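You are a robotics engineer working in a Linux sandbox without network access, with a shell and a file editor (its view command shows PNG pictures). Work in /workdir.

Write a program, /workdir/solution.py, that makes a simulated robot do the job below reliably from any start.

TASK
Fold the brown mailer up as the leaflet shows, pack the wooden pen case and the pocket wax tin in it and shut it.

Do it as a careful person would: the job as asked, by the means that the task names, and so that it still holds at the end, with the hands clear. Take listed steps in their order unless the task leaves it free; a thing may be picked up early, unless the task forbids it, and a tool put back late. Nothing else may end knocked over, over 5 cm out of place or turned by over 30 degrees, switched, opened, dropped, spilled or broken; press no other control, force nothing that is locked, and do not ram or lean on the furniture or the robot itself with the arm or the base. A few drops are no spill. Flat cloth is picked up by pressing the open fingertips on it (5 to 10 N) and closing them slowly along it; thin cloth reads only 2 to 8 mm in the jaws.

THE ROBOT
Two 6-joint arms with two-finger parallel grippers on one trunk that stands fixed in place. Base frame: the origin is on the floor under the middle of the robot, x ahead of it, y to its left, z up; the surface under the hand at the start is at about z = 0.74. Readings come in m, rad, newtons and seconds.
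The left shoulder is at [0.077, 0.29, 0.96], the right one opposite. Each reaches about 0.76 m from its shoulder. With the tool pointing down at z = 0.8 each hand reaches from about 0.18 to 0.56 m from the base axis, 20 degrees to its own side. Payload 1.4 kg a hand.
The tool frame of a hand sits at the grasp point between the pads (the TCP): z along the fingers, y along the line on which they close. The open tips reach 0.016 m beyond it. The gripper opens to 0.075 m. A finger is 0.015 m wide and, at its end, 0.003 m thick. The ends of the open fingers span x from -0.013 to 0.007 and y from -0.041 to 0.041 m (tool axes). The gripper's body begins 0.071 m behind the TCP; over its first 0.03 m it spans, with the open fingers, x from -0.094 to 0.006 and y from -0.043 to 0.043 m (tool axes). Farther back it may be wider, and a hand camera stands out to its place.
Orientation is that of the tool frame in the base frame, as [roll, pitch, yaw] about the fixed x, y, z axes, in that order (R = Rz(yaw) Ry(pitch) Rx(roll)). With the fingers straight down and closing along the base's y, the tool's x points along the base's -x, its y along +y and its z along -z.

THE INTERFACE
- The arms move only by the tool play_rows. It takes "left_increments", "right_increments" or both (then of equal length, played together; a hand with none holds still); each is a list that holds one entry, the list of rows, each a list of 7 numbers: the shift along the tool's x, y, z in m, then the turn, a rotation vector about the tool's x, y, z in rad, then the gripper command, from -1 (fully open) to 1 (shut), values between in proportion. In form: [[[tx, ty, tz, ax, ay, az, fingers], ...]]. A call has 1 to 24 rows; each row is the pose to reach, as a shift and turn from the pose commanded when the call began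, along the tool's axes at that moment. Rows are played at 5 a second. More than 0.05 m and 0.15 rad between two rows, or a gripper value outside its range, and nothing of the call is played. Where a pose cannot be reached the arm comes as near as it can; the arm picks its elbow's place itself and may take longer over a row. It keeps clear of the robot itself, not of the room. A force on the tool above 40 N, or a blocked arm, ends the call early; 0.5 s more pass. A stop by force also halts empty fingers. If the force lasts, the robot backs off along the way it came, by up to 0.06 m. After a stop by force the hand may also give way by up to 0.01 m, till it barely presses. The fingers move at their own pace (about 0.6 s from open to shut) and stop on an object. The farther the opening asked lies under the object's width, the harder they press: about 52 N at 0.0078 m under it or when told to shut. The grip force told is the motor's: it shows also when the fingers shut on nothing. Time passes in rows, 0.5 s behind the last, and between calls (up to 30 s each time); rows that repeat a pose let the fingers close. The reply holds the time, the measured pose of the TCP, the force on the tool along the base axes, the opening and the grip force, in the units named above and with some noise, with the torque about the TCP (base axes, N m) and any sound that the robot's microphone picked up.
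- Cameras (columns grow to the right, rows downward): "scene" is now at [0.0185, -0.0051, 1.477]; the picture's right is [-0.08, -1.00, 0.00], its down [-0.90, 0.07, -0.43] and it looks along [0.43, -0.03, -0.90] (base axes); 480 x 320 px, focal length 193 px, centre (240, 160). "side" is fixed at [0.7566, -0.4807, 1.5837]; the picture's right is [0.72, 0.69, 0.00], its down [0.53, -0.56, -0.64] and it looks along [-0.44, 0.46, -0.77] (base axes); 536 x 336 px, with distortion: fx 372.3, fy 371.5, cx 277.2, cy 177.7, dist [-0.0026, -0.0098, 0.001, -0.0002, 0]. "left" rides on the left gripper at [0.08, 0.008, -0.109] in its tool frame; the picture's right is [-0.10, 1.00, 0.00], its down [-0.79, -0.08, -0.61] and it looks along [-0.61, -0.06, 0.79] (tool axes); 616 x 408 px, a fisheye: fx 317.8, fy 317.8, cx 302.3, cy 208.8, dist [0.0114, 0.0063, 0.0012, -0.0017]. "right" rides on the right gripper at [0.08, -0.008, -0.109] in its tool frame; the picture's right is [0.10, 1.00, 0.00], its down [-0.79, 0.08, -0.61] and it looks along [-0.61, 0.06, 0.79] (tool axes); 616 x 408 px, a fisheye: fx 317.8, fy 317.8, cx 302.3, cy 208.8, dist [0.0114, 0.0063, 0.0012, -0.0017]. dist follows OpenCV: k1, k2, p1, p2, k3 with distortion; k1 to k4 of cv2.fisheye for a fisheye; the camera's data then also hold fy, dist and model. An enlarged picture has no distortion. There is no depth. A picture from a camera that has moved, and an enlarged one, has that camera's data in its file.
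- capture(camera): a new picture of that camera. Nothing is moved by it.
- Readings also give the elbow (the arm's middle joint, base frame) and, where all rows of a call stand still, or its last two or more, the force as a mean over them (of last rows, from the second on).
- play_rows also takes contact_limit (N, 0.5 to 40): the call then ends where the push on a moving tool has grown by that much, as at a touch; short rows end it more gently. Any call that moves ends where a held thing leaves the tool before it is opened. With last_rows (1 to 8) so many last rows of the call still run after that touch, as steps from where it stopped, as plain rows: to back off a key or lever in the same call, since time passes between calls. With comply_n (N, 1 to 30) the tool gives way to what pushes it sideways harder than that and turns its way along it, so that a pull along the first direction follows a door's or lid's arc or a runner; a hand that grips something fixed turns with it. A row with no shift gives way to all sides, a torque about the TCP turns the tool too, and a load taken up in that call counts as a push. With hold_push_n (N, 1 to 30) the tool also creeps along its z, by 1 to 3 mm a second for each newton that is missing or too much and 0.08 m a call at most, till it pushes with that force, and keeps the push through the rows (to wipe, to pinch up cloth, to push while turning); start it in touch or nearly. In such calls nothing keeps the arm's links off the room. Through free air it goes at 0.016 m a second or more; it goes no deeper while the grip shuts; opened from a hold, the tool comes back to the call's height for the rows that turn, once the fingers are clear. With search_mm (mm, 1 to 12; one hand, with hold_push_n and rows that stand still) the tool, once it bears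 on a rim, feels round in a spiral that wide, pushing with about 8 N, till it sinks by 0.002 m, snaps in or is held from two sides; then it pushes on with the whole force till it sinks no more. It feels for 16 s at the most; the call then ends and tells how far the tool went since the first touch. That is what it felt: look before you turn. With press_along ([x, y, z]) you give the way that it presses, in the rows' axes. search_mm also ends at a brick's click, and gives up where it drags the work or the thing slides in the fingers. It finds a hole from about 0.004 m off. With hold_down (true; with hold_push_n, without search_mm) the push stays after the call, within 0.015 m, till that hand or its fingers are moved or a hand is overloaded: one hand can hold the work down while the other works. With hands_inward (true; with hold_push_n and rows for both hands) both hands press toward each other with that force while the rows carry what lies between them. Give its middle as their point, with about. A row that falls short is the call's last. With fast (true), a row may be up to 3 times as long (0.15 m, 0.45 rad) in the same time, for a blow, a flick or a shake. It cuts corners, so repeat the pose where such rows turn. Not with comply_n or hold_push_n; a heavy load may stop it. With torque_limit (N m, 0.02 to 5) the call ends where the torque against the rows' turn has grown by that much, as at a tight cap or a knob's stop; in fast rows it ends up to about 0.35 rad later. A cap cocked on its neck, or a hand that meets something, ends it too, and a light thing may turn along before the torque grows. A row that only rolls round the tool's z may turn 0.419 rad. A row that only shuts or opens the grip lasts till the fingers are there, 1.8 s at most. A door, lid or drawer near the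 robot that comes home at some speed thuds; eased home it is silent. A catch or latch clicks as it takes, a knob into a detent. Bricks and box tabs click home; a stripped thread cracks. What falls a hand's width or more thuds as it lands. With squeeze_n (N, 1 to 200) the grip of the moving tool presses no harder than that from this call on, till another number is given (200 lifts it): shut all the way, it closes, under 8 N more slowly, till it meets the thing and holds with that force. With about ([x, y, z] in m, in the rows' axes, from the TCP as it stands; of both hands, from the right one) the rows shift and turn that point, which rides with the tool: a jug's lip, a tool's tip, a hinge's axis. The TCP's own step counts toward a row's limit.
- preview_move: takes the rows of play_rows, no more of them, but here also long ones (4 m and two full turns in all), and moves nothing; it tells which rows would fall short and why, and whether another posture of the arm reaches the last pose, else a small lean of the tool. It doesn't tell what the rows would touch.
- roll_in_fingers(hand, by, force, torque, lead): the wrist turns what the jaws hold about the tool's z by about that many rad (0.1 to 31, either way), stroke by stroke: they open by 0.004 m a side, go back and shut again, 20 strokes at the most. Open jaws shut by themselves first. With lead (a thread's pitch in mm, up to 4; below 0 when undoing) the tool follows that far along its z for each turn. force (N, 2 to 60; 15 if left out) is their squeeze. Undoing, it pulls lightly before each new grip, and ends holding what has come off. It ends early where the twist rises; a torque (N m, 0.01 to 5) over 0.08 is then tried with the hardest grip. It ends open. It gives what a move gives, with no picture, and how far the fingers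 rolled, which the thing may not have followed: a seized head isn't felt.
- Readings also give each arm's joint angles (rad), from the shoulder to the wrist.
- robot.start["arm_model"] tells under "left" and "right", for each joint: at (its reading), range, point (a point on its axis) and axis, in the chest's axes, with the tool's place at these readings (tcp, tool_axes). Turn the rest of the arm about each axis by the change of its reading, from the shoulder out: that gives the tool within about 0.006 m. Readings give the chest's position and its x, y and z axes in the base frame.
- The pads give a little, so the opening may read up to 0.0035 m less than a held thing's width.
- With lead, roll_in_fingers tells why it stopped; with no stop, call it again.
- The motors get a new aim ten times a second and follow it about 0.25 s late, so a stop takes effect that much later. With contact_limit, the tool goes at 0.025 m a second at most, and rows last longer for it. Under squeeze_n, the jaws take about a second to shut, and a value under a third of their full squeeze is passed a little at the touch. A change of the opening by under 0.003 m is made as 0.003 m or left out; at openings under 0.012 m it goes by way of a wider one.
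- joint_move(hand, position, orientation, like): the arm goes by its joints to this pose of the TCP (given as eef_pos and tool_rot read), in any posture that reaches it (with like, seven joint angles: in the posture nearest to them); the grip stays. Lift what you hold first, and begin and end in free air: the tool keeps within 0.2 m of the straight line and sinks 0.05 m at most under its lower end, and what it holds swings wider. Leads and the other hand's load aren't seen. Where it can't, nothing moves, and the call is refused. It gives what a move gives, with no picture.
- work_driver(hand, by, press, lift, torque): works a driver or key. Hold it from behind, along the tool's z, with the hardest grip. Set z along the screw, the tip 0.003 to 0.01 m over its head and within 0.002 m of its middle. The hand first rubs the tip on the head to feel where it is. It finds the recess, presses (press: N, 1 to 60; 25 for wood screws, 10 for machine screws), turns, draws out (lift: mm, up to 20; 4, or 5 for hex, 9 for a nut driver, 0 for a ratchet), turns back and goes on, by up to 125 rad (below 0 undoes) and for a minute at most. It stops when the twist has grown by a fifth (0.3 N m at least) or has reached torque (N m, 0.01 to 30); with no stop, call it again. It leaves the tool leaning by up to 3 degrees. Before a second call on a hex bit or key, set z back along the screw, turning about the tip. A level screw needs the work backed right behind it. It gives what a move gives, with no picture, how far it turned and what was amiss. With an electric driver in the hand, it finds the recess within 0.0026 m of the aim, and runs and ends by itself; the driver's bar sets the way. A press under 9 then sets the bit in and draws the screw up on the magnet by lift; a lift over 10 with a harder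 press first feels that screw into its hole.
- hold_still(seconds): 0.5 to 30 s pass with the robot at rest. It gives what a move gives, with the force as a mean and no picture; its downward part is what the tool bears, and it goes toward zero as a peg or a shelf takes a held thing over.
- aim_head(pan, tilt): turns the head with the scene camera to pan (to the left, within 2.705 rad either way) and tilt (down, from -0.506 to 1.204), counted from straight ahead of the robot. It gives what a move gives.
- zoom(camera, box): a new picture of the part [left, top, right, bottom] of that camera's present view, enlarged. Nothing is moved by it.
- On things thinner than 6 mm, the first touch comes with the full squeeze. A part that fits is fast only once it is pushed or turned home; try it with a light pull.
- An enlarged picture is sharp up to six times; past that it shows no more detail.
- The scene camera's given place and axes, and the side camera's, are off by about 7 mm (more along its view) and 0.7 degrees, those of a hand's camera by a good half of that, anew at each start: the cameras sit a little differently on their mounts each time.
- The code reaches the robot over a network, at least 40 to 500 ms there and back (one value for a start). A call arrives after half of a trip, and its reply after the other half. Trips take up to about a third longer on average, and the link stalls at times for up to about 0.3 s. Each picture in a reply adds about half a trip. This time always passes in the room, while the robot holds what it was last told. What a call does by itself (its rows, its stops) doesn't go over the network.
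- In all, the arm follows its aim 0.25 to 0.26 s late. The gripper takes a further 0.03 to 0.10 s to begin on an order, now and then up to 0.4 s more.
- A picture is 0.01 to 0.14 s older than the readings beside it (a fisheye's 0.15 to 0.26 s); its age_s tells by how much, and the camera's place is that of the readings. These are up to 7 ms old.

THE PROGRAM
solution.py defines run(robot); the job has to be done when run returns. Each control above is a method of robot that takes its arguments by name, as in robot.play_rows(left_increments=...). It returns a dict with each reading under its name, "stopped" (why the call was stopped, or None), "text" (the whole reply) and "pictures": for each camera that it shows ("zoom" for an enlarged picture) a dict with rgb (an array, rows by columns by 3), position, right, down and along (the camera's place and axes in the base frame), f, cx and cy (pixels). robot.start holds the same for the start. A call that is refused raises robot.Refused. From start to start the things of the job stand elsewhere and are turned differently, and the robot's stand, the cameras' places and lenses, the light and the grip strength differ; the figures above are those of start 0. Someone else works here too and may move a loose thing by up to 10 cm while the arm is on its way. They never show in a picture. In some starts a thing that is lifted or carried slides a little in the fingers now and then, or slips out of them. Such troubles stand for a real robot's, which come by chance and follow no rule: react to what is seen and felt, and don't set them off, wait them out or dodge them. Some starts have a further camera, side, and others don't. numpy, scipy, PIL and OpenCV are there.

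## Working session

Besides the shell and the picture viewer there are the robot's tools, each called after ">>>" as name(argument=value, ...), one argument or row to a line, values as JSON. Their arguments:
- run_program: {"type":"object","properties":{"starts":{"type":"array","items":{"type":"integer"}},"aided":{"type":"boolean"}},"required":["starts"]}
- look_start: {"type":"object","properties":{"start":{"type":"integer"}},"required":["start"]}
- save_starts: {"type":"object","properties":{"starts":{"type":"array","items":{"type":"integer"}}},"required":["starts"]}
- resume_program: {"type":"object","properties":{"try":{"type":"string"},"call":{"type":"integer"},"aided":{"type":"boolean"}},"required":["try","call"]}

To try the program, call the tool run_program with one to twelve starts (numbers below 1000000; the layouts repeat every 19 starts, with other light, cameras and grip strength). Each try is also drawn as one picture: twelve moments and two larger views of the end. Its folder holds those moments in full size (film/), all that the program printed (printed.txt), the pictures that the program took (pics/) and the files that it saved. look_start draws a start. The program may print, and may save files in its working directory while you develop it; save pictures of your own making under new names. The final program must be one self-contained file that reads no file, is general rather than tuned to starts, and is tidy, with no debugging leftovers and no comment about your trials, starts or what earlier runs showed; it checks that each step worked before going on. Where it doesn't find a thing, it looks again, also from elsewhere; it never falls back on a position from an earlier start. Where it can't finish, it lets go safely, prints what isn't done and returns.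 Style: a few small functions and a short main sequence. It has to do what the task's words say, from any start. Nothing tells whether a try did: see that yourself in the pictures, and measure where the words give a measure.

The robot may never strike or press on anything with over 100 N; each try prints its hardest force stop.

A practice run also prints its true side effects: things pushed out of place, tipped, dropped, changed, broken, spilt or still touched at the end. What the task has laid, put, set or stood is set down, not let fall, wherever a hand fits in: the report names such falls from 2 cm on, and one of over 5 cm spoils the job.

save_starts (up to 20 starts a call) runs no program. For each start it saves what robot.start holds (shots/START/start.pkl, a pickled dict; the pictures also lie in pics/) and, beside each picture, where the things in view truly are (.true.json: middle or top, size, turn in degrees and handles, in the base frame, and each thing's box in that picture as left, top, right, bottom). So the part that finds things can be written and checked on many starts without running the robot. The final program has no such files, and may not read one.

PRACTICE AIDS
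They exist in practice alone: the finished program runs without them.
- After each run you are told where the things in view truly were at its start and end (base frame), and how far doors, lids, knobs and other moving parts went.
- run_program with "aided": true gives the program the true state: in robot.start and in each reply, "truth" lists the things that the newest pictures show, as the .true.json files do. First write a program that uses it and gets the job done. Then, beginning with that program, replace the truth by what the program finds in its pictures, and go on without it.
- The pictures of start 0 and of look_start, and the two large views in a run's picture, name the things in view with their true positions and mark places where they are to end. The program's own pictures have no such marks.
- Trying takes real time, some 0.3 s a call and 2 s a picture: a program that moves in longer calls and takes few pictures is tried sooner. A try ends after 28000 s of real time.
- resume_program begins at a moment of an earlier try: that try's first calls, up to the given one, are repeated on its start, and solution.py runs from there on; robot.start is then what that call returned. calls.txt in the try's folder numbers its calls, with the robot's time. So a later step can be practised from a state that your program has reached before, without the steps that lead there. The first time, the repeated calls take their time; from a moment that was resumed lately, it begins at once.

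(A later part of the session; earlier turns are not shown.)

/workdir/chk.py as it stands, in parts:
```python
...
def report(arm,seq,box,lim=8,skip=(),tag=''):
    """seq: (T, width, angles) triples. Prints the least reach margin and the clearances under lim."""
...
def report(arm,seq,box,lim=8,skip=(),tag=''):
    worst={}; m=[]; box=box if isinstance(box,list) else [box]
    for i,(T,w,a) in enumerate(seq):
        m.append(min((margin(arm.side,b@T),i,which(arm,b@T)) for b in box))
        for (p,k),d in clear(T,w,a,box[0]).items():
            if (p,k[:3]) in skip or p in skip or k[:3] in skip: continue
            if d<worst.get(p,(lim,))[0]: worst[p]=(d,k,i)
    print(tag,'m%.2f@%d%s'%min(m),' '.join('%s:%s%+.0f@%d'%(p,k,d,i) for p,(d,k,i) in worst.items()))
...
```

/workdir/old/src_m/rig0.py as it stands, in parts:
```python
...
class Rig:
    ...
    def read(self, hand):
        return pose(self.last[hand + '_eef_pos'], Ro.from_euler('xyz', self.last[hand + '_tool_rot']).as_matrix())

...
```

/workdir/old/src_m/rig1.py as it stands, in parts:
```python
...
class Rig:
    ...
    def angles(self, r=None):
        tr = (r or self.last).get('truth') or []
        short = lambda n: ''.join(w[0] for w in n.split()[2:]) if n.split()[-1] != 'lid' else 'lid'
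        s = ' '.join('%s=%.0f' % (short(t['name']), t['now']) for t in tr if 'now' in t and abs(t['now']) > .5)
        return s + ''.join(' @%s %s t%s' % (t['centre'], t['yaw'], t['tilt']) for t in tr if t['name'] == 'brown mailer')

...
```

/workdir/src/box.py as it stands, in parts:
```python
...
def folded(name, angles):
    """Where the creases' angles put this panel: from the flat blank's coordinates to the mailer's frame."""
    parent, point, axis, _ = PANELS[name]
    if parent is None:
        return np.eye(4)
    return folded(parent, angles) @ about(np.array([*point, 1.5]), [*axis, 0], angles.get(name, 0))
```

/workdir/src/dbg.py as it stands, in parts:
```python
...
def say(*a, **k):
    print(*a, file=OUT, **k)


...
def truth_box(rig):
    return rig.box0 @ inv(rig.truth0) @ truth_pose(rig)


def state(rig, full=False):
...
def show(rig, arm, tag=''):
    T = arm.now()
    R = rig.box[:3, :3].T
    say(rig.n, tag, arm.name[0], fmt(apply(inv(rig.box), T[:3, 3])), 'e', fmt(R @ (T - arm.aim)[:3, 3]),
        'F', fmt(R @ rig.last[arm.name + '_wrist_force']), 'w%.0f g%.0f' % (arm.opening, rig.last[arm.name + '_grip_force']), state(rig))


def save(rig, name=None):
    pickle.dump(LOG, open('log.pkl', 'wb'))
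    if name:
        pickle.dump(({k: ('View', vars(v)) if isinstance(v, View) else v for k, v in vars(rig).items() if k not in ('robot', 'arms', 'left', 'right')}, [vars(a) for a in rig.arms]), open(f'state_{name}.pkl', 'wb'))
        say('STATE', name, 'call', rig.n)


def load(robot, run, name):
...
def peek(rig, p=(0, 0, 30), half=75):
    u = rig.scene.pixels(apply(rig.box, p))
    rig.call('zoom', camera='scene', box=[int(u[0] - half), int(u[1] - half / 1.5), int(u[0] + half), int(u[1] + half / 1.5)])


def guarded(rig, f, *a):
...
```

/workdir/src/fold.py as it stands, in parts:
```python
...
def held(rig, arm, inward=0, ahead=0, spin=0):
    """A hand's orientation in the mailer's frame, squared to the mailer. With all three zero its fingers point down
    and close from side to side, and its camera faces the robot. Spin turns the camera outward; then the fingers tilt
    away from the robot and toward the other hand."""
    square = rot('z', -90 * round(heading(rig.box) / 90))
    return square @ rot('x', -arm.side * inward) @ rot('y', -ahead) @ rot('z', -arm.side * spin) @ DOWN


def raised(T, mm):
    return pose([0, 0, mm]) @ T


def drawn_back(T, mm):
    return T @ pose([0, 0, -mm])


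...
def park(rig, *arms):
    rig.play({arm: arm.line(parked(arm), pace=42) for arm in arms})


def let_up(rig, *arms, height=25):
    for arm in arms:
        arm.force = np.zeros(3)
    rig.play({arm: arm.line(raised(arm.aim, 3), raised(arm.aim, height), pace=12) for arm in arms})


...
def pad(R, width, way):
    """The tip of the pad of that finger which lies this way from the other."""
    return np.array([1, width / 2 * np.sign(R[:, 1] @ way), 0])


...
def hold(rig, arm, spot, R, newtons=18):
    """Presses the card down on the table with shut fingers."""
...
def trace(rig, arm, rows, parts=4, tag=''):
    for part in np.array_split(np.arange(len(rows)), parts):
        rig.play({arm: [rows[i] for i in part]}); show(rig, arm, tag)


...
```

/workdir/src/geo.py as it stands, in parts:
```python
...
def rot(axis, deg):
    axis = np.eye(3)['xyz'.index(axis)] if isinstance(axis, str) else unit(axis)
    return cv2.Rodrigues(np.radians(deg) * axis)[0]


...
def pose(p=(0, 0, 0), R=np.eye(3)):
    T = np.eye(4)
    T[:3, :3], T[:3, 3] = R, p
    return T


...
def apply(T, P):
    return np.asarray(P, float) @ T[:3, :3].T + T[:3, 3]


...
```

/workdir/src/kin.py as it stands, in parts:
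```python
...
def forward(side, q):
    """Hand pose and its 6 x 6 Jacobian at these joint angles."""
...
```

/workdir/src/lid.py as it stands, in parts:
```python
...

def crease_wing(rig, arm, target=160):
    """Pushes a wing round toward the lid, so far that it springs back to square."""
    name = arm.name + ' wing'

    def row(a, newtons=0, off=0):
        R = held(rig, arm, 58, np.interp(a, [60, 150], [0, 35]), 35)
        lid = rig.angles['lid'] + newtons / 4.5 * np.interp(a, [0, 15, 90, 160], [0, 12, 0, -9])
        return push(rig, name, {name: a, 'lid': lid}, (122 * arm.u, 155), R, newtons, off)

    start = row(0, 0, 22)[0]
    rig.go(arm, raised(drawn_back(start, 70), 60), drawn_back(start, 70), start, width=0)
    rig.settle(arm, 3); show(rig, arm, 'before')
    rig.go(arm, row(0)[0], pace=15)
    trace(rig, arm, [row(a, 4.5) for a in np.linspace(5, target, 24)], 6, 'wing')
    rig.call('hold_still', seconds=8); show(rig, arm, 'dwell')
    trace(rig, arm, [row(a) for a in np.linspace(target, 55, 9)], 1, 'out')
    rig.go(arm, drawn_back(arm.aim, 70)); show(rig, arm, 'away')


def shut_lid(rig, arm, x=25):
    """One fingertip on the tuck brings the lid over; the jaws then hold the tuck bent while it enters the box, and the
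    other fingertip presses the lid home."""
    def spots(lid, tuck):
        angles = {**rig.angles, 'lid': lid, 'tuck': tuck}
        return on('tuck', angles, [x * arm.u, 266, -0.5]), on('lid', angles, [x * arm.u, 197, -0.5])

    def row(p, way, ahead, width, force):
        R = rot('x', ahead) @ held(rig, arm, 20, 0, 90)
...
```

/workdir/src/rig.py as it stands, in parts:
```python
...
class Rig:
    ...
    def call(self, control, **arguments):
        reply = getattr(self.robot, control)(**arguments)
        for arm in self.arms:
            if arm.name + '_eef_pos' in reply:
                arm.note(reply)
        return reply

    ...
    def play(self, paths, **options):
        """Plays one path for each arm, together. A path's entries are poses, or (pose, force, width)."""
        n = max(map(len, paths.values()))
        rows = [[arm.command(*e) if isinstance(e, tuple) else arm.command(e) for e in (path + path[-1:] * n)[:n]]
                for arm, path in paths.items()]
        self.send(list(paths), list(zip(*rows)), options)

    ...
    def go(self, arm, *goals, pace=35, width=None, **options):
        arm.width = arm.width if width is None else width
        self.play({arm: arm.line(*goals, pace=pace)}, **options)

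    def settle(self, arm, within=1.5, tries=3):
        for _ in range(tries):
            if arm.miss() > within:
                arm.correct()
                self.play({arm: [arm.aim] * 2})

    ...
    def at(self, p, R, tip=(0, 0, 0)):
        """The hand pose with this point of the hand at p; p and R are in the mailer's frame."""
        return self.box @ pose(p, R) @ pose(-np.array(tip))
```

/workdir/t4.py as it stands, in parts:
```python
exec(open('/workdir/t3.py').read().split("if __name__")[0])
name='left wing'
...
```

```bash
cd /workdir; cat src/dbg.py src/calib.py src/flat.py src/e10.py src/e11.py; cat chk.py; cat t3.py; cat mk.sh pics.sh last.sh; cat dev.py
```

```text
import pickle, time, glob
OUT = open('out.txt', 'w', buffering=1)
np.set_printoptions(precision=1, suppress=True, linewidth=220)
LOG = []
NAMES = {'front wall': 'front', 'back wall': 'back', 'lid': 'lid', 'tuck flap': 'tuck'}
for _e in ('left', 'right'):
    NAMES.update({f'{_e} {a}': f'{_e} {b}' for a, b in [('front ear', 'front ear'), ('back ear', 'back ear'), ('outer wall', 'outer'), ('wall top', 'top'), ('inner wall', 'inner'), ('lid wing', 'wing')]})


def say(*a, **k):
    print(*a, file=OUT, **k)


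_call = Rig.call


def _logged(self, control, **kw):
    r = _call(self, control, **kw)
    self.n = getattr(self, 'n', 0) + 1
    self.last = {k: v for k, v in r.items() if k != 'pictures'} if 'left_eef_pos' in r else {**getattr(self, 'last', {}), 'truth': r.get('truth')}
    if not hasattr(self, 'tr'): self.tr, self.things = {}, {}
    self.fresh = set()
    for t in r.get('truth') or []:
        self.things[t['name']] = t
        if 'now' in t:
            self.tr[NAMES[t['name'][13:]]] = t['now']; self.fresh.add(NAMES[t['name'][13:]])
    for l in r['text'].split('\n'):
        if 'out of reach' in l or 'sound' in l or 'heard' in l or 'click' in l: say(self.n, '!!', l[:300])
    extra = set(r) - getattr(self, 'keys', set(r)) - {'truth'}; self.keys = getattr(self, 'keys', set()) | set(r)
    extra = {k for k in extra if 'mean force' not in k and 'times' not in k and 'allow a turn' not in k and 'stopped in' not in k and 'taken' not in k and 'heard' not in k and 'out of reach' not in k}
    if extra: say(self.n, 'KEYS', {k: r[k] for k in extra})
    if r.get('stopped'): say(self.n, 'STOPPED', r['stopped'])
    if r.get('pictures'):
        LOG.append(dict(n=self.n, control=control, kw=kw, pictures=r['pictures'], tr=dict(self.tr), fresh=set(self.fresh), things=dict(self.things), box=self.box.copy(), angles=dict(self.angles),
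                        arms=[dict(vars(a)) for a in self.arms], extra={k: getattr(self, k) for k in ('head', 'truth0', 'box0') if hasattr(self, k)}))
    return r


Rig.call = _logged


def short(n):
    return ''.join(w[0] for w in n.split()) if ' ' in n else n


def truth_pose(rig):
    t = rig.things['brown mailer']
    return pose([t['centre'][0] * 1000, t['centre'][1] * 1000, TABLE], rot('z', t['yaw']))


def truth_box(rig):
    return rig.box0 @ inv(rig.truth0) @ truth_pose(rig)


def state(rig, full=False):
    if not rig.things: return ''
    d = inv(rig.box) @ truth_box(rig) if hasattr(rig, 'box0') else np.eye(4)
    t = rig.things['brown mailer']
    if not hasattr(rig, 'told') or full: rig.told = {}
    news = {k: v for k, v in rig.tr.items() if abs(v - rig.told.get(k, 0)) > 1.4}
    rig.told.update(news)
    return ' '.join('%s%s%.0f' % (short(k), '=' if k in rig.fresh else '~', v) for k, v in news.items()) + ' box%+.0f,%+.0f,%+.0f' % (d[0, 3], d[1, 3], heading(d)) + (' tilt%d' % t['tilt'] if t['tilt'] else '')


def fmt(v):
    return ','.join('%d' % round(x) for x in v)


def show(rig, arm, tag=''):
    T = arm.now()
    R = rig.box[:3, :3].T
    say(rig.n, tag, arm.name[0], fmt(apply(inv(rig.box), T[:3, 3])), 'e', fmt(R @ (T - arm.aim)[:3, 3]),
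        'F', fmt(R @ rig.last[arm.name + '_wrist_force']), 'w%.0f g%.0f' % (arm.opening, rig.last[arm.name + '_grip_force']), state(rig))


def save(rig, name=None):
    pickle.dump(LOG, open('log.pkl', 'wb'))
    if name:
        pickle.dump(({k: ('View', vars(v)) if isinstance(v, View) else v for k, v in vars(rig).items() if k not in ('robot', 'arms', 'left', 'right')}, [vars(a) for a in rig.arms]), open(f'state_{name}.pkl', 'wb'))
        say('STATE', name, 'call', rig.n)


def load(robot, run, name):
    rig = Rig(robot)
    d, arms = pickle.load(open(glob.glob(f'/workdir/runs/{run:03d}_*/state_{name}.pkl')[0], 'rb'))
    for k, v in d.items():
        if isinstance(v, tuple) and len(v) == 2 and isinstance(v[0], str) and v[0] == 'View':
            d[k] = View.__new__(View); vars(d[k]).update(v[1])
    vars(rig).update(d)
    for a, v in zip(rig.arms, arms):
        vars(a).update(v)
        if 'cmd' in v and 'sent' not in v: a.sent = v['cmd'] @ inv(TIP)
    return rig


def peek(rig, p=(0, 0, 30), half=75):
    u = rig.scene.pixels(apply(rig.box, p))
    rig.call('zoom', camera='scene', box=[int(u[0] - half), int(u[1] - half / 1.5), int(u[0] + half), int(u[1] + half / 1.5)])


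def guarded(rig, f, *a):
    try:
        f(rig, *a)
    except Trouble as e:
        say('TROUBLE', e)
    except Exception:
        import traceback; say('\n'.join(l[:150] for l in traceback.format_exc().split('\n') if '~~' not in l and '^^' not in l))
    say(state(rig, True))
    save(rig, "end")
# ---------------------------------------------------------------- learning where the hands truly are

DOWN = np.diag([-1.0, 1.0, -1.0])


def survey_poses(side, centre):
    x, y = np.clip(centre[0], 330, 400), side * np.clip(side * centre[1], -40, 120)
    table = [(0, 50, 900, 0, 0, 0), (0, 140, 840, -90, 0, 0), (0, 40, 830, -90, -40, 0), (30, 20, 830, -30, -15, -25),
             (-20, 80, 830, 0, -45, 0), (-10, 100, 840, 45, 0, 0), (-20, 120, 840, -45, 20, 0), (-30, 20, 830, -60, 0, 15)]
    return [pose([x + dx, y + side * dy, z], rot('y', pitch) @ rot('x', side * roll) @ rot('z', side * yaw) @ DOWN) @ TIP
            for dx, dy, z, yaw, roll, pitch in table]


def survey(rig, arm):
    """Pictures of the flat blank from several postures: what the joints read and where the camera truly was."""
    shots, tips, drift = [], [], np.eye(4)
    for T in survey_poses(arm.side, rig.box[:3, 3]):
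        if margin(arm.side, T) < 0.08:
            continue
        rig.go(arm, T, T, pace=42)
        view = View(rig.call('capture', camera=arm.name)['pictures'][arm.name])
        camera, information, count = fit_rim(view, inv(rig.box) @ drift @ view.T, (40, 25, 12, 6, 3, 3))
        tips.append([tip_pixel(view.rgb.mean(2), p) for p in view.pixels(apply(arm.read, TIPS))])
        if count > 70:
            drift = rig.box @ camera @ inv(view.T)
            shots.append((joints(arm.side, arm.read), camera, np.linalg.inv(information)))
    return shots, np.median(tips, 0), view, inv(arm.read) @ view.T


def calibrate(rig, surveys):
    """Finds the joints' zero errors, the cameras' mounts and the blank's pose that explain both surveys."""
    def residuals(x):
        box, out = rig.box @ slide(x[:3]), []
        for arm, (shots, tips, view, mount), p in zip(rig.arms, surveys, x[3:].reshape(2, 12)):
            mount = mount @ nudge(p[6:])
            for q, camera, spread in shots:
                E = inv(box @ camera) @ forward(arm.side, q + np.radians(p[:6]))[0] @ mount
                root = np.linalg.cholesky(spread + np.diag([1] * 3 + [0.3] * 3) ** 2)
                out += list(np.linalg.solve(root, np.r_[E[:3, 3], np.degrees(rotvec(E[:3, :3]))]))
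            out += list((view.pixels(TIPS, mount) - tips).ravel() / 0.5)
            out += list(p / np.repeat([1.5, 4, 0.8], [6, 3, 3]))
        return np.array(out)

    x = least_squares(residuals, np.zeros(27), loss='soft_l1', f_scale=2).x
    rig.box = rig.box @ slide(x[:3])
    for arm, p in zip(rig.arms, x[3:].reshape(2, 12)):
        arm.zero, arm.mount = np.radians(p[:6]), nudge(p[6:])
        arm.q = arm.q + arm.zero
        arm.aim = forward(arm.side, arm.q)[0]
# ---------------------------------------------------------------- finding the flat blank

def along_outline(poly, step=4):
    """Points along a closed polygon and its outward normals there."""
    P, N = [], []
    for a, b in zip(poly, np.roll(poly, -1, 0)):
        length = np.linalg.norm(b - a)
        for u in np.arange(3, length - 2, step) if length > 7 else []:
            P.append([*(a + u * (b - a) / length), 2.8])
            N.append([(b - a)[1] / length, (a - b)[0] / length, 0])
    return np.array(P), np.array(N)


RIM, RIM_OUT = along_outline(OUTLINE)


def rim_edges(view, T, reach):
    """Where brown card meets grey table near each point of the outline, seen from the camera pose T."""
    uv = view.pixels(RIM, T)
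    t = view.pixels(RIM + np.cross(RIM_OUT, [0, 0, 1]), T) - uv
    t /= np.linalg.norm(t, axis=1, keepdims=True) + 1e-9
    n = t[:, ::-1] * [1, -1]
    n *= np.sign(((view.pixels(RIM + RIM_OUT, T) - uv) * n).sum(1))[:, None]
    s = np.arange(-reach - 4, reach + 8.1, 0.5)
    c = sum(view.sample(uv[:, None] + s[None, :, None] * n[:, None] + k * t[:, None]) for k in (-1, 0, 1)) / 3
    warm = c[..., 0] - c[..., 2]
    drop = (warm[:, 6:-18] - warm[:, 10:-14]) * (c[:, 24:, 2] > 1.15 * c[:, :-24, 2])
    k, i = np.clip(drop.argmax(1), 1, drop.shape[1] - 2), np.arange(len(uv))
    a, b, c = drop[i, k - 1], drop[i, k], drop[i, k + 1]
    shift = s[8:-16][k] + 0.5 * np.clip((a - c) / (2 * (a - 2 * b + c) - 1e-6), -1, 1)
    return uv + shift[:, None] * n, n, view.inside(uv, 4) & (b > 8)


def fit_rim(view, T, reaches, free=nudge, size=6):
    """Camera pose in the flat blank's frame, its information matrix and the number of edge points that agree."""
    for reach in reaches:
        e, n, ok = rim_edges(view, T, reach)
        if ok.sum() < 20:
            return T, np.eye(size), 0
        step = (lambda x: T @ free(x)) if size == 6 else (lambda x: free(x) @ T)
        r = least_squares(lambda x: ((view.pixels(RIM[ok], step(x)) - e[ok]) * n[ok]).sum(1), np.zeros(size),
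                          loss='cauchy', f_scale=max(reach / 6, 0.5), x_scale='jac', max_nfev=25)
        T = step(r.x)
    return T, r.jac.T @ r.jac, int((abs(r.fun) < 1).sum())


def top_view(view, z, cell, x=(50, 850), y=(-650, 650)):
    """The picture laid on a level plane (rows along x, columns along y), the grid, and which cells it shows."""
    X, Y = np.meshgrid(np.arange(*x, cell), np.arange(*y, cell), indexing='ij')
    P = np.stack([X, Y, np.full(X.shape, z)], -1)
    uv, eye = view.pixels(P), view.T[:3, 3]
    clear = eye[0] + (X - eye[0]) * (eye[2] - 890) / (eye[2] - z) > 165
    return view.sample(uv), P, view.inside(uv) & (clear | (eye[2] < 1300))


def table_tint(rgb, P, seen):
    """Log colour ratios (red to blue, green to blue) of the grey table."""
    c = np.log(rgb[seen & (abs(P[..., 0] - 420) < 200) & (abs(P[..., 1]) < 420)] + 4)
    c = c[c[:, 2] > np.percentile(c[:, 2], 45)]
    return np.median(c[:, :2] - c[:, 2:], 0)


def find_blank(view):
    """Pose of the flat blank in a head picture and how well its shape matches (0 to 1)."""
    cell = 5
    rgb, P, seen = top_view(view, TABLE + 3, cell)
    c = np.log(rgb + 4)
    brown = np.clip((c[..., 0] - c[..., 2] - table_tint(rgb, P, seen)[0] - 0.27) / 0.12, -1, 1) * seen
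    brown = cv2.copyMakeBorder(brown.astype(np.float32), 64, 64, 64, 64, cv2.BORDER_CONSTANT)
    best = (-1,)
    for deg in range(0, 360, 3):
        shape = np.zeros((129, 129), np.uint8)
        cv2.fillPoly(shape, [np.round((OUTLINE @ rot('z', deg)[:2, :2].T / cell + 64)[:, ::-1] * 8).astype(np.int32)], 1, shift=3)
        ring = cv2.dilate(shape, np.ones((11, 11), np.uint8)) - shape
        score = cv2.matchTemplate(brown, (shape / shape.sum() - ring / ring.sum()).astype(np.float32) / 2, cv2.TM_CCORR)
        i = np.unravel_index(score.argmax(), score.shape)
        best = max(best, (score[i], deg, i))
    M = pose([*P[best[2]][:2], TABLE], rot('z', best[1]))
    T = fit_rim(view, inv(M) @ view.T, (8, 4, 3), slide, 3)[0]
    return view.T @ inv(T), float(best[0])


def tip_pixel(grey, guess):
    """The end of the dark finger that stands up into the picture near this pixel."""
    u0, v0 = np.round(guess).astype(int) - 24
    crop = cv2.resize(cv2.GaussianBlur(grey[v0:v0 + 60, u0:u0 + 48], (0, 0), 0.6), None, fx=4, fy=4, interpolation=cv2.INTER_CUBIC)
    labels = cv2.connectedComponents((crop < (np.percentile(crop[-40:], 10) + np.median(crop[:100])) / 2).astype(np.uint8))[1]
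    ys, xs = np.nonzero(labels == np.bincount(labels[-20:].ravel(), minlength=2)[1:].argmax() + 1)
    if len(ys) < 50:
        return guess
    top = np.sort(ys)[12]
    return np.array([u0 + (xs[ys < top + 20].mean() + 0.5) / 4 - 0.5, v0 + (top + 0.5) / 4 - 0.5])


TIPS = np.array([[5.5, -39.2, -0.5], [5.5, 39.2, -0.5]])
def look(rig):
    peek(rig, (0, 40, 100), 70); rig.box = truth_box(rig); rig.angles.update(rig.tr); say(state(rig, True))


def main(rig):
    L, R = rig.arms
    rig.box = truth_box(rig); rig.angles.update(rig.tr)
    hold(rig, L, (-35, -12, 21), held(rig, L, 25, 15, 90))
    crease_wing(rig, R)
    park(rig, R)
    let_up(rig, L, height=70); park(rig, L)
    look(rig)
    save(rig, 'wings')


def run(robot):
    guarded(load(robot, 54, 'end'), main)
def pry2(rig, arm, name, edge, R, lean=45, newtons=24, squeeze=11, tilt=-2.5, span=69.5):
    axis, out = crease_axes(name)
    R = rot(axis, tilt) @ R
    tip = lowest(R, -37 * np.sign(R[:, 1] @ out))
    spot = np.array([*edge, 0]) - span * out
    def tell(tag):
        T = inv(rig.box) @ arm.now()
        ends = [apply(T, lowest(R, s * arm.opening / 2 * np.sign(R[:, 1] @ out))) - [*edge, 0] for s in (-1, 1)]
        say(tag, 'in %.1f,%.1f out %.1f,%.1f' % (ends[0] @ out, ends[0][2], ends[1] @ out, ends[1][2]), 'w%.1f' % arm.opening, 'g%.1f' % rig.last[arm.name + '_grip_force'], 'F', fmt(rig.last[arm.name + '_wrist_force']), state(rig))
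    rig.go(arm, rig.at(spot + 70 * UP, R, tip), rig.at(spot + 12 * UP, R, tip), width=75, squeeze_n=squeeze)
    rig.settle(arm)
    rig.go(arm, rig.at(spot + 3 * UP, R, tip), pace=5)
    rig.press(arm, newtons / 2, tip * [1, -0.3, 1])
    rig.press(arm, newtons, tip * [1, 0.25, 1]); tell('pressed')
    rig.grip(arm, 0, squeeze); tell('gripped')
    for share in (0.5, 0.75):
        rig.press(arm, newtons, tip * [1, share, 1])
    arm.point = tip = tip * [1, arm.opening / 75, 1]
    p = apply(inv(rig.box) @ arm.aim, tip)
    for a in np.arange(0, lean, 7.5):
        rig.go(arm, rig.at(p, rot(axis, a + 3.75) @ R, tip), rig.at(p, rot(axis, a + 7.5) @ R, tip)); tell('lean%d' % (a + 7.5))
    rig.grip(arm, min(arm.opening + 10, 75))
    rig.press(arm, 3, tip)
    let_up(rig, arm, height=50); tell('open')


def main(rig):
    L, R = rig.arms
    pry2(rig, L, 'left inner', (-228.6, 0), held(rig, L, 0, 25))
    park(rig, L)
    rig.box = truth_box(rig)
    pry2(rig, R, 'right inner', (228.6, 0), held(rig, R, 0, 25), squeeze=18, newtons=28, tilt=-4)


def run(robot):
    guarded(load(robot, 16, 'cal'), main)
"""Offline clearance checks: hand model (fingertip frame, mm) against the panels, the table and the platform."""
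exec(open('/workdir/dev.py').read())
from scipy.spatial import ConvexHull
SECT=[(0,-5,2.5),(-25,-26,7.5),(-55,-56,17),(-73,-94,24),(-87,-94,27)]
def boxpts(x,y,z): return np.array([(a,b,c) for a in x for b in y for c in z],float)
def hand_pieces(w):
    P={}
    for s in (1,-1):
        sec=[boxpts((x,7),(s*w/2,s*(w/2+t)),(z,)) for z,x,t in SECT]
        P['tip%+d'%s]=np.vstack(sec[:2]); P['mid%+d'%s]=np.vstack(sec[1:3]); P['base%+d'%s]=np.vstack(sec[2:])
    P['rail']=boxpts((-94,6),(-48,48),(-87,-117))
    P['wrist']=np.array([(-44+33*np.cos(a),33*np.sin(a),z) for a in np.arange(12)*np.pi/6 for z in (-117,-215)])
    P['cam']=apply(pose([80,0,-125],rot('y',-38)),boxpts((-21,21),(-21,21),(-24,2)))
    P['stalk']=boxpts((-10,75),(-12,12),(-135,-160))
    return P
_H={}
def hulls(w):
    w=round(w)
    if w not in _H: _H[w]={k:(v,np.unique(ConvexHull(v).equations.round(5),axis=0)) for k,v in hand_pieces(w).items()}
    return _H[w]
def fill(poly,step=3):
    poly=np.array(poly,np.float32); out=[]
    for a,b in zip(poly,np.roll(poly,-1,0)): out+=[a+(b-a)*u for u in np.linspace(0,1,int(np.linalg.norm(b-a)/2)+2)]
    lo,hi=poly.min(0),poly.max(0)
    out+=[(x,y) for x in np.arange(lo[0],hi[0],step) for y in np.arange(lo[1],hi[1],step) if cv2.pointPolygonTest(poly,(float(x),float(y)),False)>0]
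    return np.c_[np.array(out),np.full(len(out),1.5)]
PP={k:fill(v[3]) for k,v in PANELS.items()}
def sh(n): return ''.join(w[0] for w in n.split()) if ' ' in n else n
def clear(T,w,angles,box=None):
    """{(panel, piece): clearance}; T is the hand pose in the mailer's frame."""
    out={}; H=hulls(w)
    for n,P in PP.items():
        Q=apply(inv(T)@folded(n,angles),P)
        for k,(v,E) in H.items(): out[sh(n),k]=(Q@E[:,:3].T+E[:,3]).max(1).min()-1.5
    for k,(v,E) in H.items():
        out['table',k]=apply(T,v)[:,2].min()
        if box is not None:
            W=apply(box@T,v); out['platform',k]=np.max([W[:,0]-160,W[:,2]-890,865-W[:,2]],0).min()
    return out
def report(arm,seq,box,lim=8,skip=(),tag=''):
    """seq: (T, width, angles) triples. Prints the least reach margin and the clearances under lim."""
    worst={}; m=[]
    for i,(T,w,a) in enumerate(seq):
        m.append(min(margin(arm.side,b@T) for b in (box if isinstance(box,list) else [box])))
        for (p,k),d in clear(T,w,a,box[0] if isinstance(box,list) else box).items():
            if (p,k[:3]) in skip or (p,) in skip or k[:3] in skip: continue
            if d<worst.get(p,(lim,))[0]: worst[p]=(d,k,i)
    print(tag,'m%.2f@%d'%(min(m),np.argmin(m)),' '.join('%s:%s%+.0f@%d'%(p,k,d,i) for p,(d,k,i) in worst.items()))
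def around(x,y=0,dx=20,dy=30,da=5): return [BOX(x+a,y+b,-90+c) for a in (-dx,dx) for b in (-dy,dy) for c in (-da,da)]
def at(p,R,tip=(0,0,0)): return pose(p,R)@pose(-np.array(tip,float))
def which(arm,T):
    q=joints(arm.side,T); m=np.minimum(q-Q_LOW,Q_HIGH-q); m[2]=min(m[2],q[2]-.3); return 'j%d%s'%(m.argmin()+1,'-' if q[m.argmin()]<(Q_LOW+Q_HIGH)[m.argmin()]/2 else '+')
def report(arm,seq,box,lim=8,skip=(),tag=''):
    worst={}; m=[]; box=box if isinstance(box,list) else [box]
    for i,(T,w,a) in enumerate(seq):
        m.append(min((margin(arm.side,b@T),i,which(arm,b@T)) for b in box))
        for (p,k),d in clear(T,w,a,box[0]).items():
            if (p,k[:3]) in skip or p in skip or k[:3] in skip: continue
            if d<worst.get(p,(lim,))[0]: worst[p]=(d,k,i)
    print(tag,'m%.2f@%d%s'%min(m),' '.join('%s:%s%+.0f@%d'%(p,k,d,i) for p,(d,k,i) in worst.items()))
def outer_tip(Rr,w,direction): return np.array([0,w/2*np.sign(Rr[:,1]@direction),0])
exec(open('/workdir/chk.py').read())
class RG: box=BOX(388); angles={}
rg=RG()
done={'front':90,'back':90,'lid':-22,'tuck':16}
for e in ('left','right'):
    done.update({e+' front ear':90,e+' back ear':90,e+' outer':90,e+' top':90,e+' inner':90})
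B=around(388,0,15,20,5)
def tuckpose(arm,lid,tuck,lean,x=55,r=32):
    M=folded('tuck',{**done,'lid':lid,'tuck':tuck})
    # tool z toward the hinge, leaning; camera outward
    z=np.array([-arm.u*np.sin(np.radians(lean)),-np.cos(np.radians(lean)),0]); xx=np.array([arm.u*np.cos(np.radians(lean)),-np.sin(np.radians(lean)),0])
    return M@pose([x*arm.u,230+r,1.5],np.c_[xx,np.cross(z,xx),z])
if __name__=='__main__':
  for lean in (15,30,45):
    for l1,t1 in ((-22,100),(-35,120),(-45,135),(-30,135)):
        seq=[(tuckpose(L,l,t,lean),3,{**done,'lid':l,'tuck':t}) for l,t in zip(np.linspace(-22,l1,8),np.linspace(16,t1,8))]
        report(L,seq,B,skip=('tuck',),tag=f'lean{lean} lid{l1} tuck{t1}')
  T=tuckpose(L,-22,16,30); print(apply(BOX(388),T[:3,3]), [round(margin(1,BOX(x)@T),2) for x in (350,370,390,410)])
#!/bin/bash
cd /workdir/src; out=/workdir/solution.py; : > $out
for f in geo kin cam box flat rig calib fold $(cat ../extra.txt 2>/dev/null) "$@"; do cat $f.py >> $out; printf '\n\n' >> $out; done
python3 -m py_compile $out
#!/bin/bash
# pics.sh cols scale n [pattern]: montage of the last n pictures of the last run
cd /workdir; d=$(ls -d runs/* | sort -V | tail -1); python3 mont.py my/a.png $1 $2 $(ls $d/pics/*$4.png | sort -V | tail -$3)
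#!/bin/bash
cd /workdir; d=$(ls -d runs/* | sort -V | tail -1); echo $d; cat $d/out.txt
import sys,json,glob,pickle,os,time
for f in ('geo','kin','cam','box','flat'): exec(open(f'/workdir/src/{f}.py').read())
np.set_printoptions(precision=1,suppress=True,linewidth=200)
def loadpic(p):
    p=p.replace('.png','')
    d=json.load(open(p+'.json')); d['rgb']=cv2.imread(p+'.png')[:,:,::-1].copy(); return d
for f in ('rig','calib','fold'): exec(open(f'/workdir/src/{f}.py').read())
class FakeArm:
    def __init__(s,name): s.name,s.side,s.u=name,SIDE[name],-SIDE[name]
L,R=FakeArm('left'),FakeArm('right')
def BOX(x,y=0,yaw=-90): return pose([x,y,TABLE],rot('z',yaw))
```

```bash
cd /workdir; ls runs | tail -8; ls runs/057_start1 runs/057_start1/pics | head -50; cat runs/057_start1/out.txt | cut -c1-260; ls shots/1 shots/1/pics
```

```text
050_start1
051_start1
052_start1
053_start1
054_start1
055_start1
056_start1
057_start1
runs/057_start1:
calls.txt
film
film.png
log.pkl
out.txt
pics
printed.txt
solution.py
state_end.pkl
state_wings.pkl

runs/057_start1/pics:
514_zoom.json
514_zoom.png
538_zoom.json
538_zoom.png
446 hold l -31,-14,22 e -2,-2,-3 F -5,-1,26 w0 g42  box+0,+0,-0
450 before r 121,98,88 e -1,1,2 F -1,-1,-3 w0 g44  box+0,+0,-0
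452 wing r 117,59,100 e -4,3,-1 F 4,9,-2 w0 g44 back=91 rw=13 box+0,+0,-0
453 wing r 107,56,108 e -6,9,4 F 3,9,-2 w0 g44 rw=12 box+0,+0,-0
454 wing r 93,49,117 e -6,6,10 F 3,9,0 w0 g44 lid=12 rw=10 box+0,+0,-0
455 wing r 83,52,118 e -1,8,9 F 4,8,-1 w0 g43 rw=25 box+0,+0,-0
456 wing r 77,68,117 e 6,15,10 F 4,6,-1 w0 g43 rw=35 box+0,+0,-0
457 wing r 76,90,116 e 15,25,15 F 9,-5,8 w0 g44 lid=10 rw=38 box+0,+0,-0
458 dwell r 76,93,117 e 15,28,16 F 8,-6,7 w0 g44  box+0,+0,-0
459 out r 111,57,105 e 0,6,-1 F -2,-7,1 w0 g43 rw=21 box+0,+0,-0
460 away r 174,58,144 e 3,7,2 F -2,-7,0 w0 g43 lid=4 box+0,+0,-0
ri=95 li=87 rfe~90 rt=84 lt=92 lfe~90 ro=90 lo=90 rbe=90 lbe=90 front~90 back~91 lw=90 rw=21 tuck=63 box+0,+0,-0
STATE wings call 464
ri=95 li=87 rfe~90 rt=84 lt=92 lfe~90 ro=90 lo=90 rbe=90 lbe=90 front~90 back~91 lw=90 rw=21 tuck=63 box+0,+0,-0
STATE end call 464
shots/1:
pics
start.pkl

shots/1/pics:
000_left.json
000_left.png
000_left.true.json
000_right.json
000_right.png
000_right.true.json
000_scene.json
000_scene.png
000_scene.true.json
000_side.json
000_side.png
000_side.true.json
```

View /workdir/runs/057_start1/film.png

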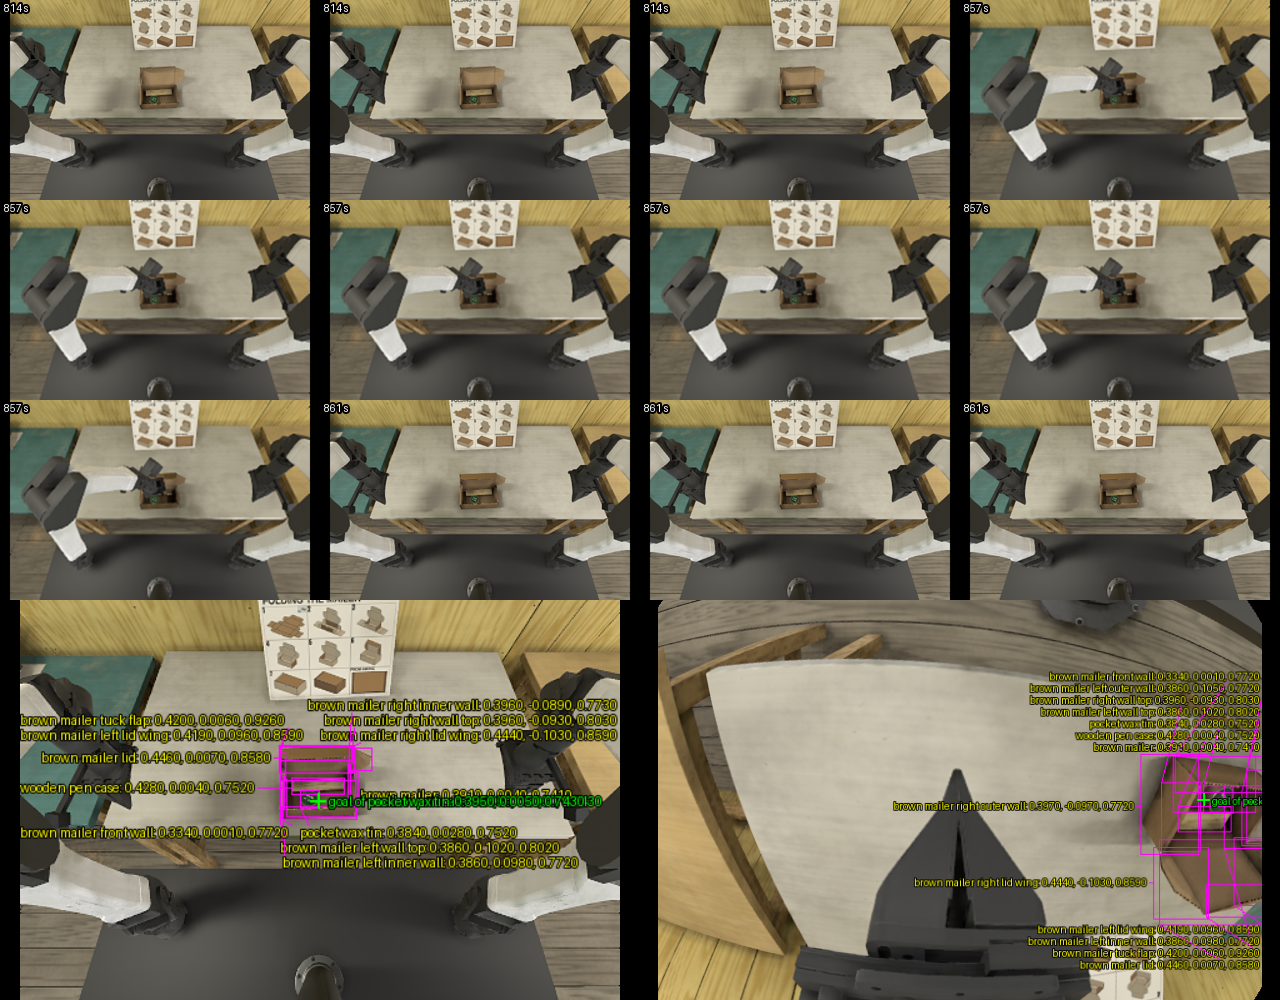

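```bash
cd /workdir; cat runs/054_start1/out.txt | cut -c1-200 | tail -32
```

```text
ri=96 li=87 rfe~90 rt=84 lt=92 lfe~90 ro=90 lo=90 rbe~90 lbe~90 front=90 back~90 lid=-22 tuck=16 box+0,+0,-0
397 clamp r 99,-19,34 e 1,1,-1 F -1,-1,9 w9 g28  box-1,+0,-0
399 over l -74,87,246 e 1,2,-1 F 0,1,3 w66 g0  box-1,+0,-0
401 pinched l -55,99,191 e 0,-2,-7 F 0,0,3 w2 g24 lid=-24 tuck=40 box-1,+2,-1
402 fold l -56,78,194 e -1,-5,2 F 2,4,3 w2 g24 lid=-16 tuck=48 box-1,+2,-1
403 fold l -55,76,186 e 0,-3,4 F 1,1,2 w2 g23 lid=-19 tuck=71 box-1,+2,-1
404 fold l -57,94,172 e -2,1,4 F 0,-1,5 w2 g23 lid=-30 tuck=95 box-1,+2,-1
405 fold l -57,114,152 e -2,3,7 F 0,-2,4 w2 g24 back=88 lid=-42 tuck=117 box-1,+2,-1
408 settled l -56,113,151 e -1,2,6 F 1,0,6 w2 g23  box-1,+2,-1
409 dwell l -56,113,150 e -1,2,6 F 0,-1,6 w2 g23  box-1,+2,-1
410 back l -55,81,189 e 0,1,2 F -4,-3,0 w2 g23 back=90 lid=-20 tuck=64 box-1,+2,-1
411 open l -52,77,184 e 3,-3,-4 F -4,-4,-1 w60 g0  box-1,+2,-1
412 away l -85,31,268 e 0,2,6 F -1,0,-3 w60 g0  box-1,+2,-1
416  r 99,-15,106 e 2,5,1 F 0,-1,-4 w40 g0  box+0,+3,-1
ri=95 li=87 rfe~90 rt=84 lt=92 lfe~90 ro=90 lo=90 rbe~90 lbe~90 front=90 back=90 lid=-20 tuck=63 box+0,+0,-0
STATE tuck call 417
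423 hold r 41,-15,4 e 2,0,-2 F 4,-3,24 w0 g44  box+0,+0,-0
STATE held call 423
427 before l -131,101,106 e 0,-2,-4 F -1,6,-1 w0 g42  box+0,+0,-0
429 wing l -126,55,123 e 2,3,0 F -3,9,-2 w0 g42 back=91 lid=-6 lw=17 box+0,+0,-0
430 wing l -115,42,128 e 3,1,1 F -4,8,-3 w0 g42 lw=44 box+0,+0,-0
431 wing l -100,34,134 e 1,-4,3 F -4,6,-1 w0 g43 lid=-8 lw=76 box+0,+0,-0
432 wing l -77,36,136 e 5,-6,3 F -1,5,-1 w0 g42 lid=-21 lw=111 box+0,+0,-0
433 wing l -63,53,132 e 1,-1,1 F -2,2,2 w0 g42 back=89 lid=-26 lw=131 box+0,+0,-0
434 wing l -57,73,118 e -5,1,-5 F -3,-6,3 w0 g42 back=88 lid=-34 lw=150 box+0,+0,-0
435 dwell l -57,75,118 e -5,3,-5 F -3,-7,2 w0 g42 lw=151 box+0,+0,-0
436 out l -117,54,128 e 0,6,-2 F 2,-6,0 w0 g42 lid=-22 lw=90 box+0,+0,-0
437 away l -177,55,160 e -1,7,-6 F 0,-1,-2 w0 g42  box+0,+0,-0
ri=95 li=87 rfe~90 rt=84 lt=92 lfe~90 ro=90 lo=90 rbe~90 lbe~90 front=90 back~89 lid=-22 lw=90 tuck=64 box+0,+0,-0
ri=95 li=87 rfe~90 rt=84 lt=92 lfe~90 ro=90 lo=90 rbe~90 lbe~90 front=90 back~89 lid=-22 lw=90 tuck=64 box+0,+0,-0
STATE end call 441
```

```bash
cd /workdir; cat > t5.py <<'E'
exec(open('/workdir/t3.py').read().split("if __name__")[0])
def wingpose(arm,lid,a,lean,x=122,y=188,tuck=63):
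    n=arm.name+' wing'; ang={**done,'lid':lid,'tuck':tuck,n:a}
    s,c=np.sin(np.radians(lean)),np.cos(np.radians(lean))
    z=np.array([-arm.u*s,-c,0]); xx=np.array([arm.u*c,-s,0])
    return folded(n,ang)@pose([x*arm.u,y,1.5],np.c_[xx,np.cross(z,xx),z]),ang
for tuck in (63,16):
 for lean in (45,60,75):
  for lid in (-20,0):
    for a in (0,45,90,110,130,150):
        T,ang=wingpose(R,lid,a,lean,tuck=tuck)
        report(R,[(T,3,ang)],B,skip=('rw',),tag=f'tuck{tuck} lean{lean} lid{lid} a{a}')
E
python3 t5.py
```

```text
tuck63 lean45 lid-20 a0 m-0.33@0j4+ 
tuck63 lean45 lid-20 a45 m0.83@0j4+ 
tuck63 lean45 lid-20 a90 m0.79@0j4+ tuck:mid+1-7@0
tuck63 lean45 lid-20 a110 m0.45@0j4+ tuck:base+1-11@0
tuck63 lean45 lid-20 a130 m-0.14@0j4+ tuck:base+1-13@0
tuck63 lean45 lid-20 a150 m-0.57@0j4+ lid:mid+1+4@0 tuck:base-1-13@0
tuck63 lean45 lid0 a0 m0.54@0j4+ 
tuck63 lean45 lid0 a45 m0.66@0j3+ 
tuck63 lean45 lid0 a90 m0.79@0j3+ tuck:mid+1-7@0
tuck63 lean45 lid0 a110 m0.79@0j5+ tuck:base+1-11@0
tuck63 lean45 lid0 a130 m0.37@0j6+ tuck:base+1-13@0
tuck63 lean45 lid0 a150 m-0.22@0j4+ lid:mid+1+4@0 tuck:base-1-13@0
tuck63 lean60 lid-20 a0 m-0.19@0j4+ 
tuck63 lean60 lid-20 a45 m0.81@0j3+ 
tuck63 lean60 lid-20 a90 m0.97@0j3+ tuck:mid+1-1@0
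tuck63 lean60 lid-20 a110 m0.70@0j4+ tuck:mid+1-5@0
tuck63 lean60 lid-20 a130 m-0.02@0j4+ tuck:base+1-13@0
tuck63 lean60 lid-20 a150 m-0.64@0j4+ lid:rail+7@0 tuck:rail-16@0
tuck63 lean60 lid0 a0 m0.45@0j6- 
tuck63 lean60 lid0 a45 m0.39@0j3+ 
tuck63 lean60 lid0 a90 m0.53@0j3+ tuck:mid+1-1@0
tuck63 lean60 lid0 a110 m0.52@0j5+ tuck:mid+1-5@0
tuck63 lean60 lid0 a130 m0.16@0j6+ tuck:base+1-13@0
tuck63 lean60 lid0 a150 m-0.61@0j4+ lid:rail+7@0 tuck:rail-16@0
tuck63 lean75 lid-20 a0 m-0.27@0j4+ 
tuck63 lean75 lid-20 a45 m0.52@0j3+ 
tuck63 lean75 lid-20 a90 m0.70@0j3+ 
tuck63 lean75 lid-20 a110 m0.58@0j5+ tuck:mid+1+6@0
tuck63 lean75 lid-20 a130 m0.00@0j4+ tuck:base+1-8@0
tuck63 lean75 lid-20 a150 m-0.78@0j4+ tuck:rail-16@0
tuck63 lean75 lid0 a0 m0.16@0j6- 
tuck63 lean75 lid0 a45 m0.18@0j3+ 
tuck63 lean75 lid0 a90 m0.33@0j3+ 
tuck63 lean75 lid0 a110 m0.24@0j5+ tuck:mid+1+6@0
tuck63 lean75 lid0 a130 m-0.26@0j6+ front:cam+1@0 tuck:base+1-8@0
tuck63 lean75 lid0 a150 m-0.94@0j4+ front:cam+0@0 tuck:rail-16@0 lt:cam+5@0 li:cam+5@0
tuck16 lean45 lid-20 a0 m-0.33@0j4+ 
tuck16 lean45 lid-20 a45 m0.83@0j4+ 
tuck16 lean45 lid-20 a90 m0.79@0j4+ tuck:base+1+7@0
tuck16 lean45 lid-20 a110 m0.45@0j4+ tuck:base+1-1@0
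tuck16 lean45 lid-20 a130 m-0.14@0j4+ tuck:base+1-9@0
tuck16 lean45 lid-20 a150 m-0.57@0j4+ lid:mid+1+4@0 tuck:rail-16@0
tuck16 lean45 lid0 a0 m0.54@0j4+ 
tuck16 lean45 lid0 a45 m0.66@0j3+ 
tuck16 lean45 lid0 a90 m0.79@0j3+ tuck:base+1+7@0
tuck16 lean45 lid0 a110 m0.79@0j5+ tuck:base+1-1@0
tuck16 lean45 lid0 a130 m0.37@0j6+ tuck:base+1-9@0
tuck16 lean45 lid0 a150 m-0.22@0j4+ lid:mid+1+4@0 tuck:rail-16@0
tuck16 lean60 lid-20 a0 m-0.19@0j4+ 
tuck16 lean60 lid-20 a45 m0.81@0j3+ 
tuck16 lean60 lid-20 a90 m0.97@0j3+ 
tuck16 lean60 lid-20 a110 m0.70@0j4+ 
tuck16 lean60 lid-20 a130 m-0.02@0j4+ tuck:base+1+6@0
tuck16 lean60 lid-20 a150 m-0.64@0j4+ lid:rail+7@0 tuck:rail-14@0
tuck16 lean60 lid0 a0 m0.45@0j6- 
tuck16 lean60 lid0 a45 m0.39@0j3+ 
tuck16 lean60 lid0 a90 m0.53@0j3+ 
tuck16 lean60 lid0 a110 m0.52@0j5+ 
tuck16 lean60 lid0 a130 m0.16@0j6+ tuck:base+1+6@0
tuck16 lean60 lid0 a150 m-0.61@0j4+ lid:rail+7@0 tuck:rail-14@0
tuck16 lean75 lid-20 a0 m-0.27@0j4+ 
tuck16 lean75 lid-20 a45 m0.52@0j3+ 
tuck16 lean75 lid-20 a90 m0.70@0j3+ 
tuck16 lean75 lid-20 a110 m0.58@0j5+ 
tuck16 lean75 lid-20 a130 m0.00@0j4+ 
tuck16 lean75 lid-20 a150 m-0.78@0j4+ tuck:rail-7@0
tuck16 lean75 lid0 a0 m0.16@0j6- 
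tuck16 lean75 lid0 a45 m0.18@0j3+ 
tuck16 lean75 lid0 a90 m0.33@0j3+ 
tuck16 lean75 lid0 a110 m0.24@0j5+ 
tuck16 lean75 lid0 a130 m-0.26@0j6+ front:cam+1@0
tuck16 lean75 lid0 a150 m-0.94@0j4+ front:cam+0@0 tuck:rail-7@0 lt:cam+5@0 li:cam+5@0
```

```bash
cd /workdir; cp src/lid.py old/lid_a.py; python3 - <<'E'
s=open('src/lid.py').read()
a=s.index('def crease_wing'); b=s.index('def shut_lid')
new='''def sideways(arm, lean):
    """A hand's orientation in the flat blank's axes, for pinching a flap: the fingers point toward the floor's panel
    and lean in from the hand's own end."""
    return rot('z', -arm.u * lean) @ np.array([[arm.u, 0, 0], [0, 0, -1], [0, arm.u, 0]])


def bend_wing(rig, arm):
    """Pinches a wing from the side and turns it forward."""
    name, lid = arm.name + ' wing', rig.angles['lid']

    def grip(lid, a):
        return rig.box @ folded(name, {**rig.angles, 'lid': lid, name: a}) @ pose([120 * arm.u, 176, 1.5], sideways(arm, 66))

    path = [grip(np.interp(a, [20, 60], [-6, -15]), a) for a in np.linspace(max(rig.angles[name], 10), 100, 14)]
    start = pose(grip(lid, rig.angles[name])[:3, 3], path[0][:3, :3])
    rig.go(arm, raised(drawn_back(start, 60), 40), drawn_back(start, 50), width=60)
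    rig.settle(arm, 3); show(rig, arm, 'before')
    rig.go(arm, start, pace=15)
    rig.grip(arm, 0, 35); show(rig, arm, 'pinched')
    trace(rig, arm, path, 3, 'turn')
    rig.call('hold_still', seconds=3); show(rig, arm, 'dwell')
    rig.play({arm: path[:6:-1]}); show(rig, arm, 'back')
    rig.grip(arm, 40); show(rig, arm, 'open')
    rig.go(arm, drawn_back(arm.aim, 55), pace=20); show(rig, arm, 'away')


def crease_wing(rig, arm, seconds=3):
    """One fingertip pushes a bent wing round; the other goes behind the lid, and they pinch the fold flat."""
    name, lid = arm.name + ' wing', rig.angles['lid']
    R = folded('lid', {'back': 90, 'lid': max(lid, -8)})[:3, :3] @ sideways(arm, 66)

    def row(a, newtons=0, off=0):
        M = folded(name, {**rig.angles, name: a})
        width = 42 * np.sin(np.radians(max(a, 90))) + np.interp(a, [110, 165], [22, 6])
        T = rig.at(apply(M, [131.5 * arm.u, 174, -1 - off]), R, pad(R, width, [0, -1, 0]))
        return T, rig.box[:3, 0] * -arm.u * newtons, width

    start = row(rig.angles[name] - 5, 0, 10)[0]
    rig.go(arm, drawn_back(start, 45), start, width=64, squeeze_n=16)
    rig.settle(arm, 2); show(rig, arm, 'before')
    trace(rig, arm, [row(a, np.interp(a, [50, 100, 140, 165], [0, 3.5, 3.5, 0])) for a in np.linspace(rig.angles[name], 165, 20)], 5, 'wing')
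    rig.grip(arm, 0, 16); show(rig, arm, 'pinched')
    rig.call('hold_still', seconds=seconds); show(rig, arm, 'dwell')
    trace(rig, arm, [row(a) for a in np.linspace(160, 70, 9)], 1, 'out')
    rig.go(arm, drawn_back(arm.aim, 50)); show(rig, arm, 'away')


'''
open('src/lid.py','w').write(s[:a]+new+s[b:])
E
cat > src/e10.py <<'E'
def look(rig):
    peek(rig, (0, 40, 100), 70); rig.box = truth_box(rig); rig.angles.update(rig.tr); say(state(rig, True))


def main(rig):
    L, R = rig.arms
    rig.box = truth_box(rig); rig.angles.update(rig.tr)
    hold(rig, L, (-35, -12, 21), held(rig, L, 25, 15, 90))
    bend_wing(rig, R)
    look(rig)
    crease_wing(rig, R)
    park(rig, R)
    let_up(rig, L, height=70); park(rig, L)
    look(rig)
    save(rig, 'wings')
    shut_lid(rig, R)
    park(rig, R)
    look(rig)


def run(robot):
    guarded(load(robot, 54, 'end'), main)
E
./mk.sh dbg e10
```

```text
(no output)
```

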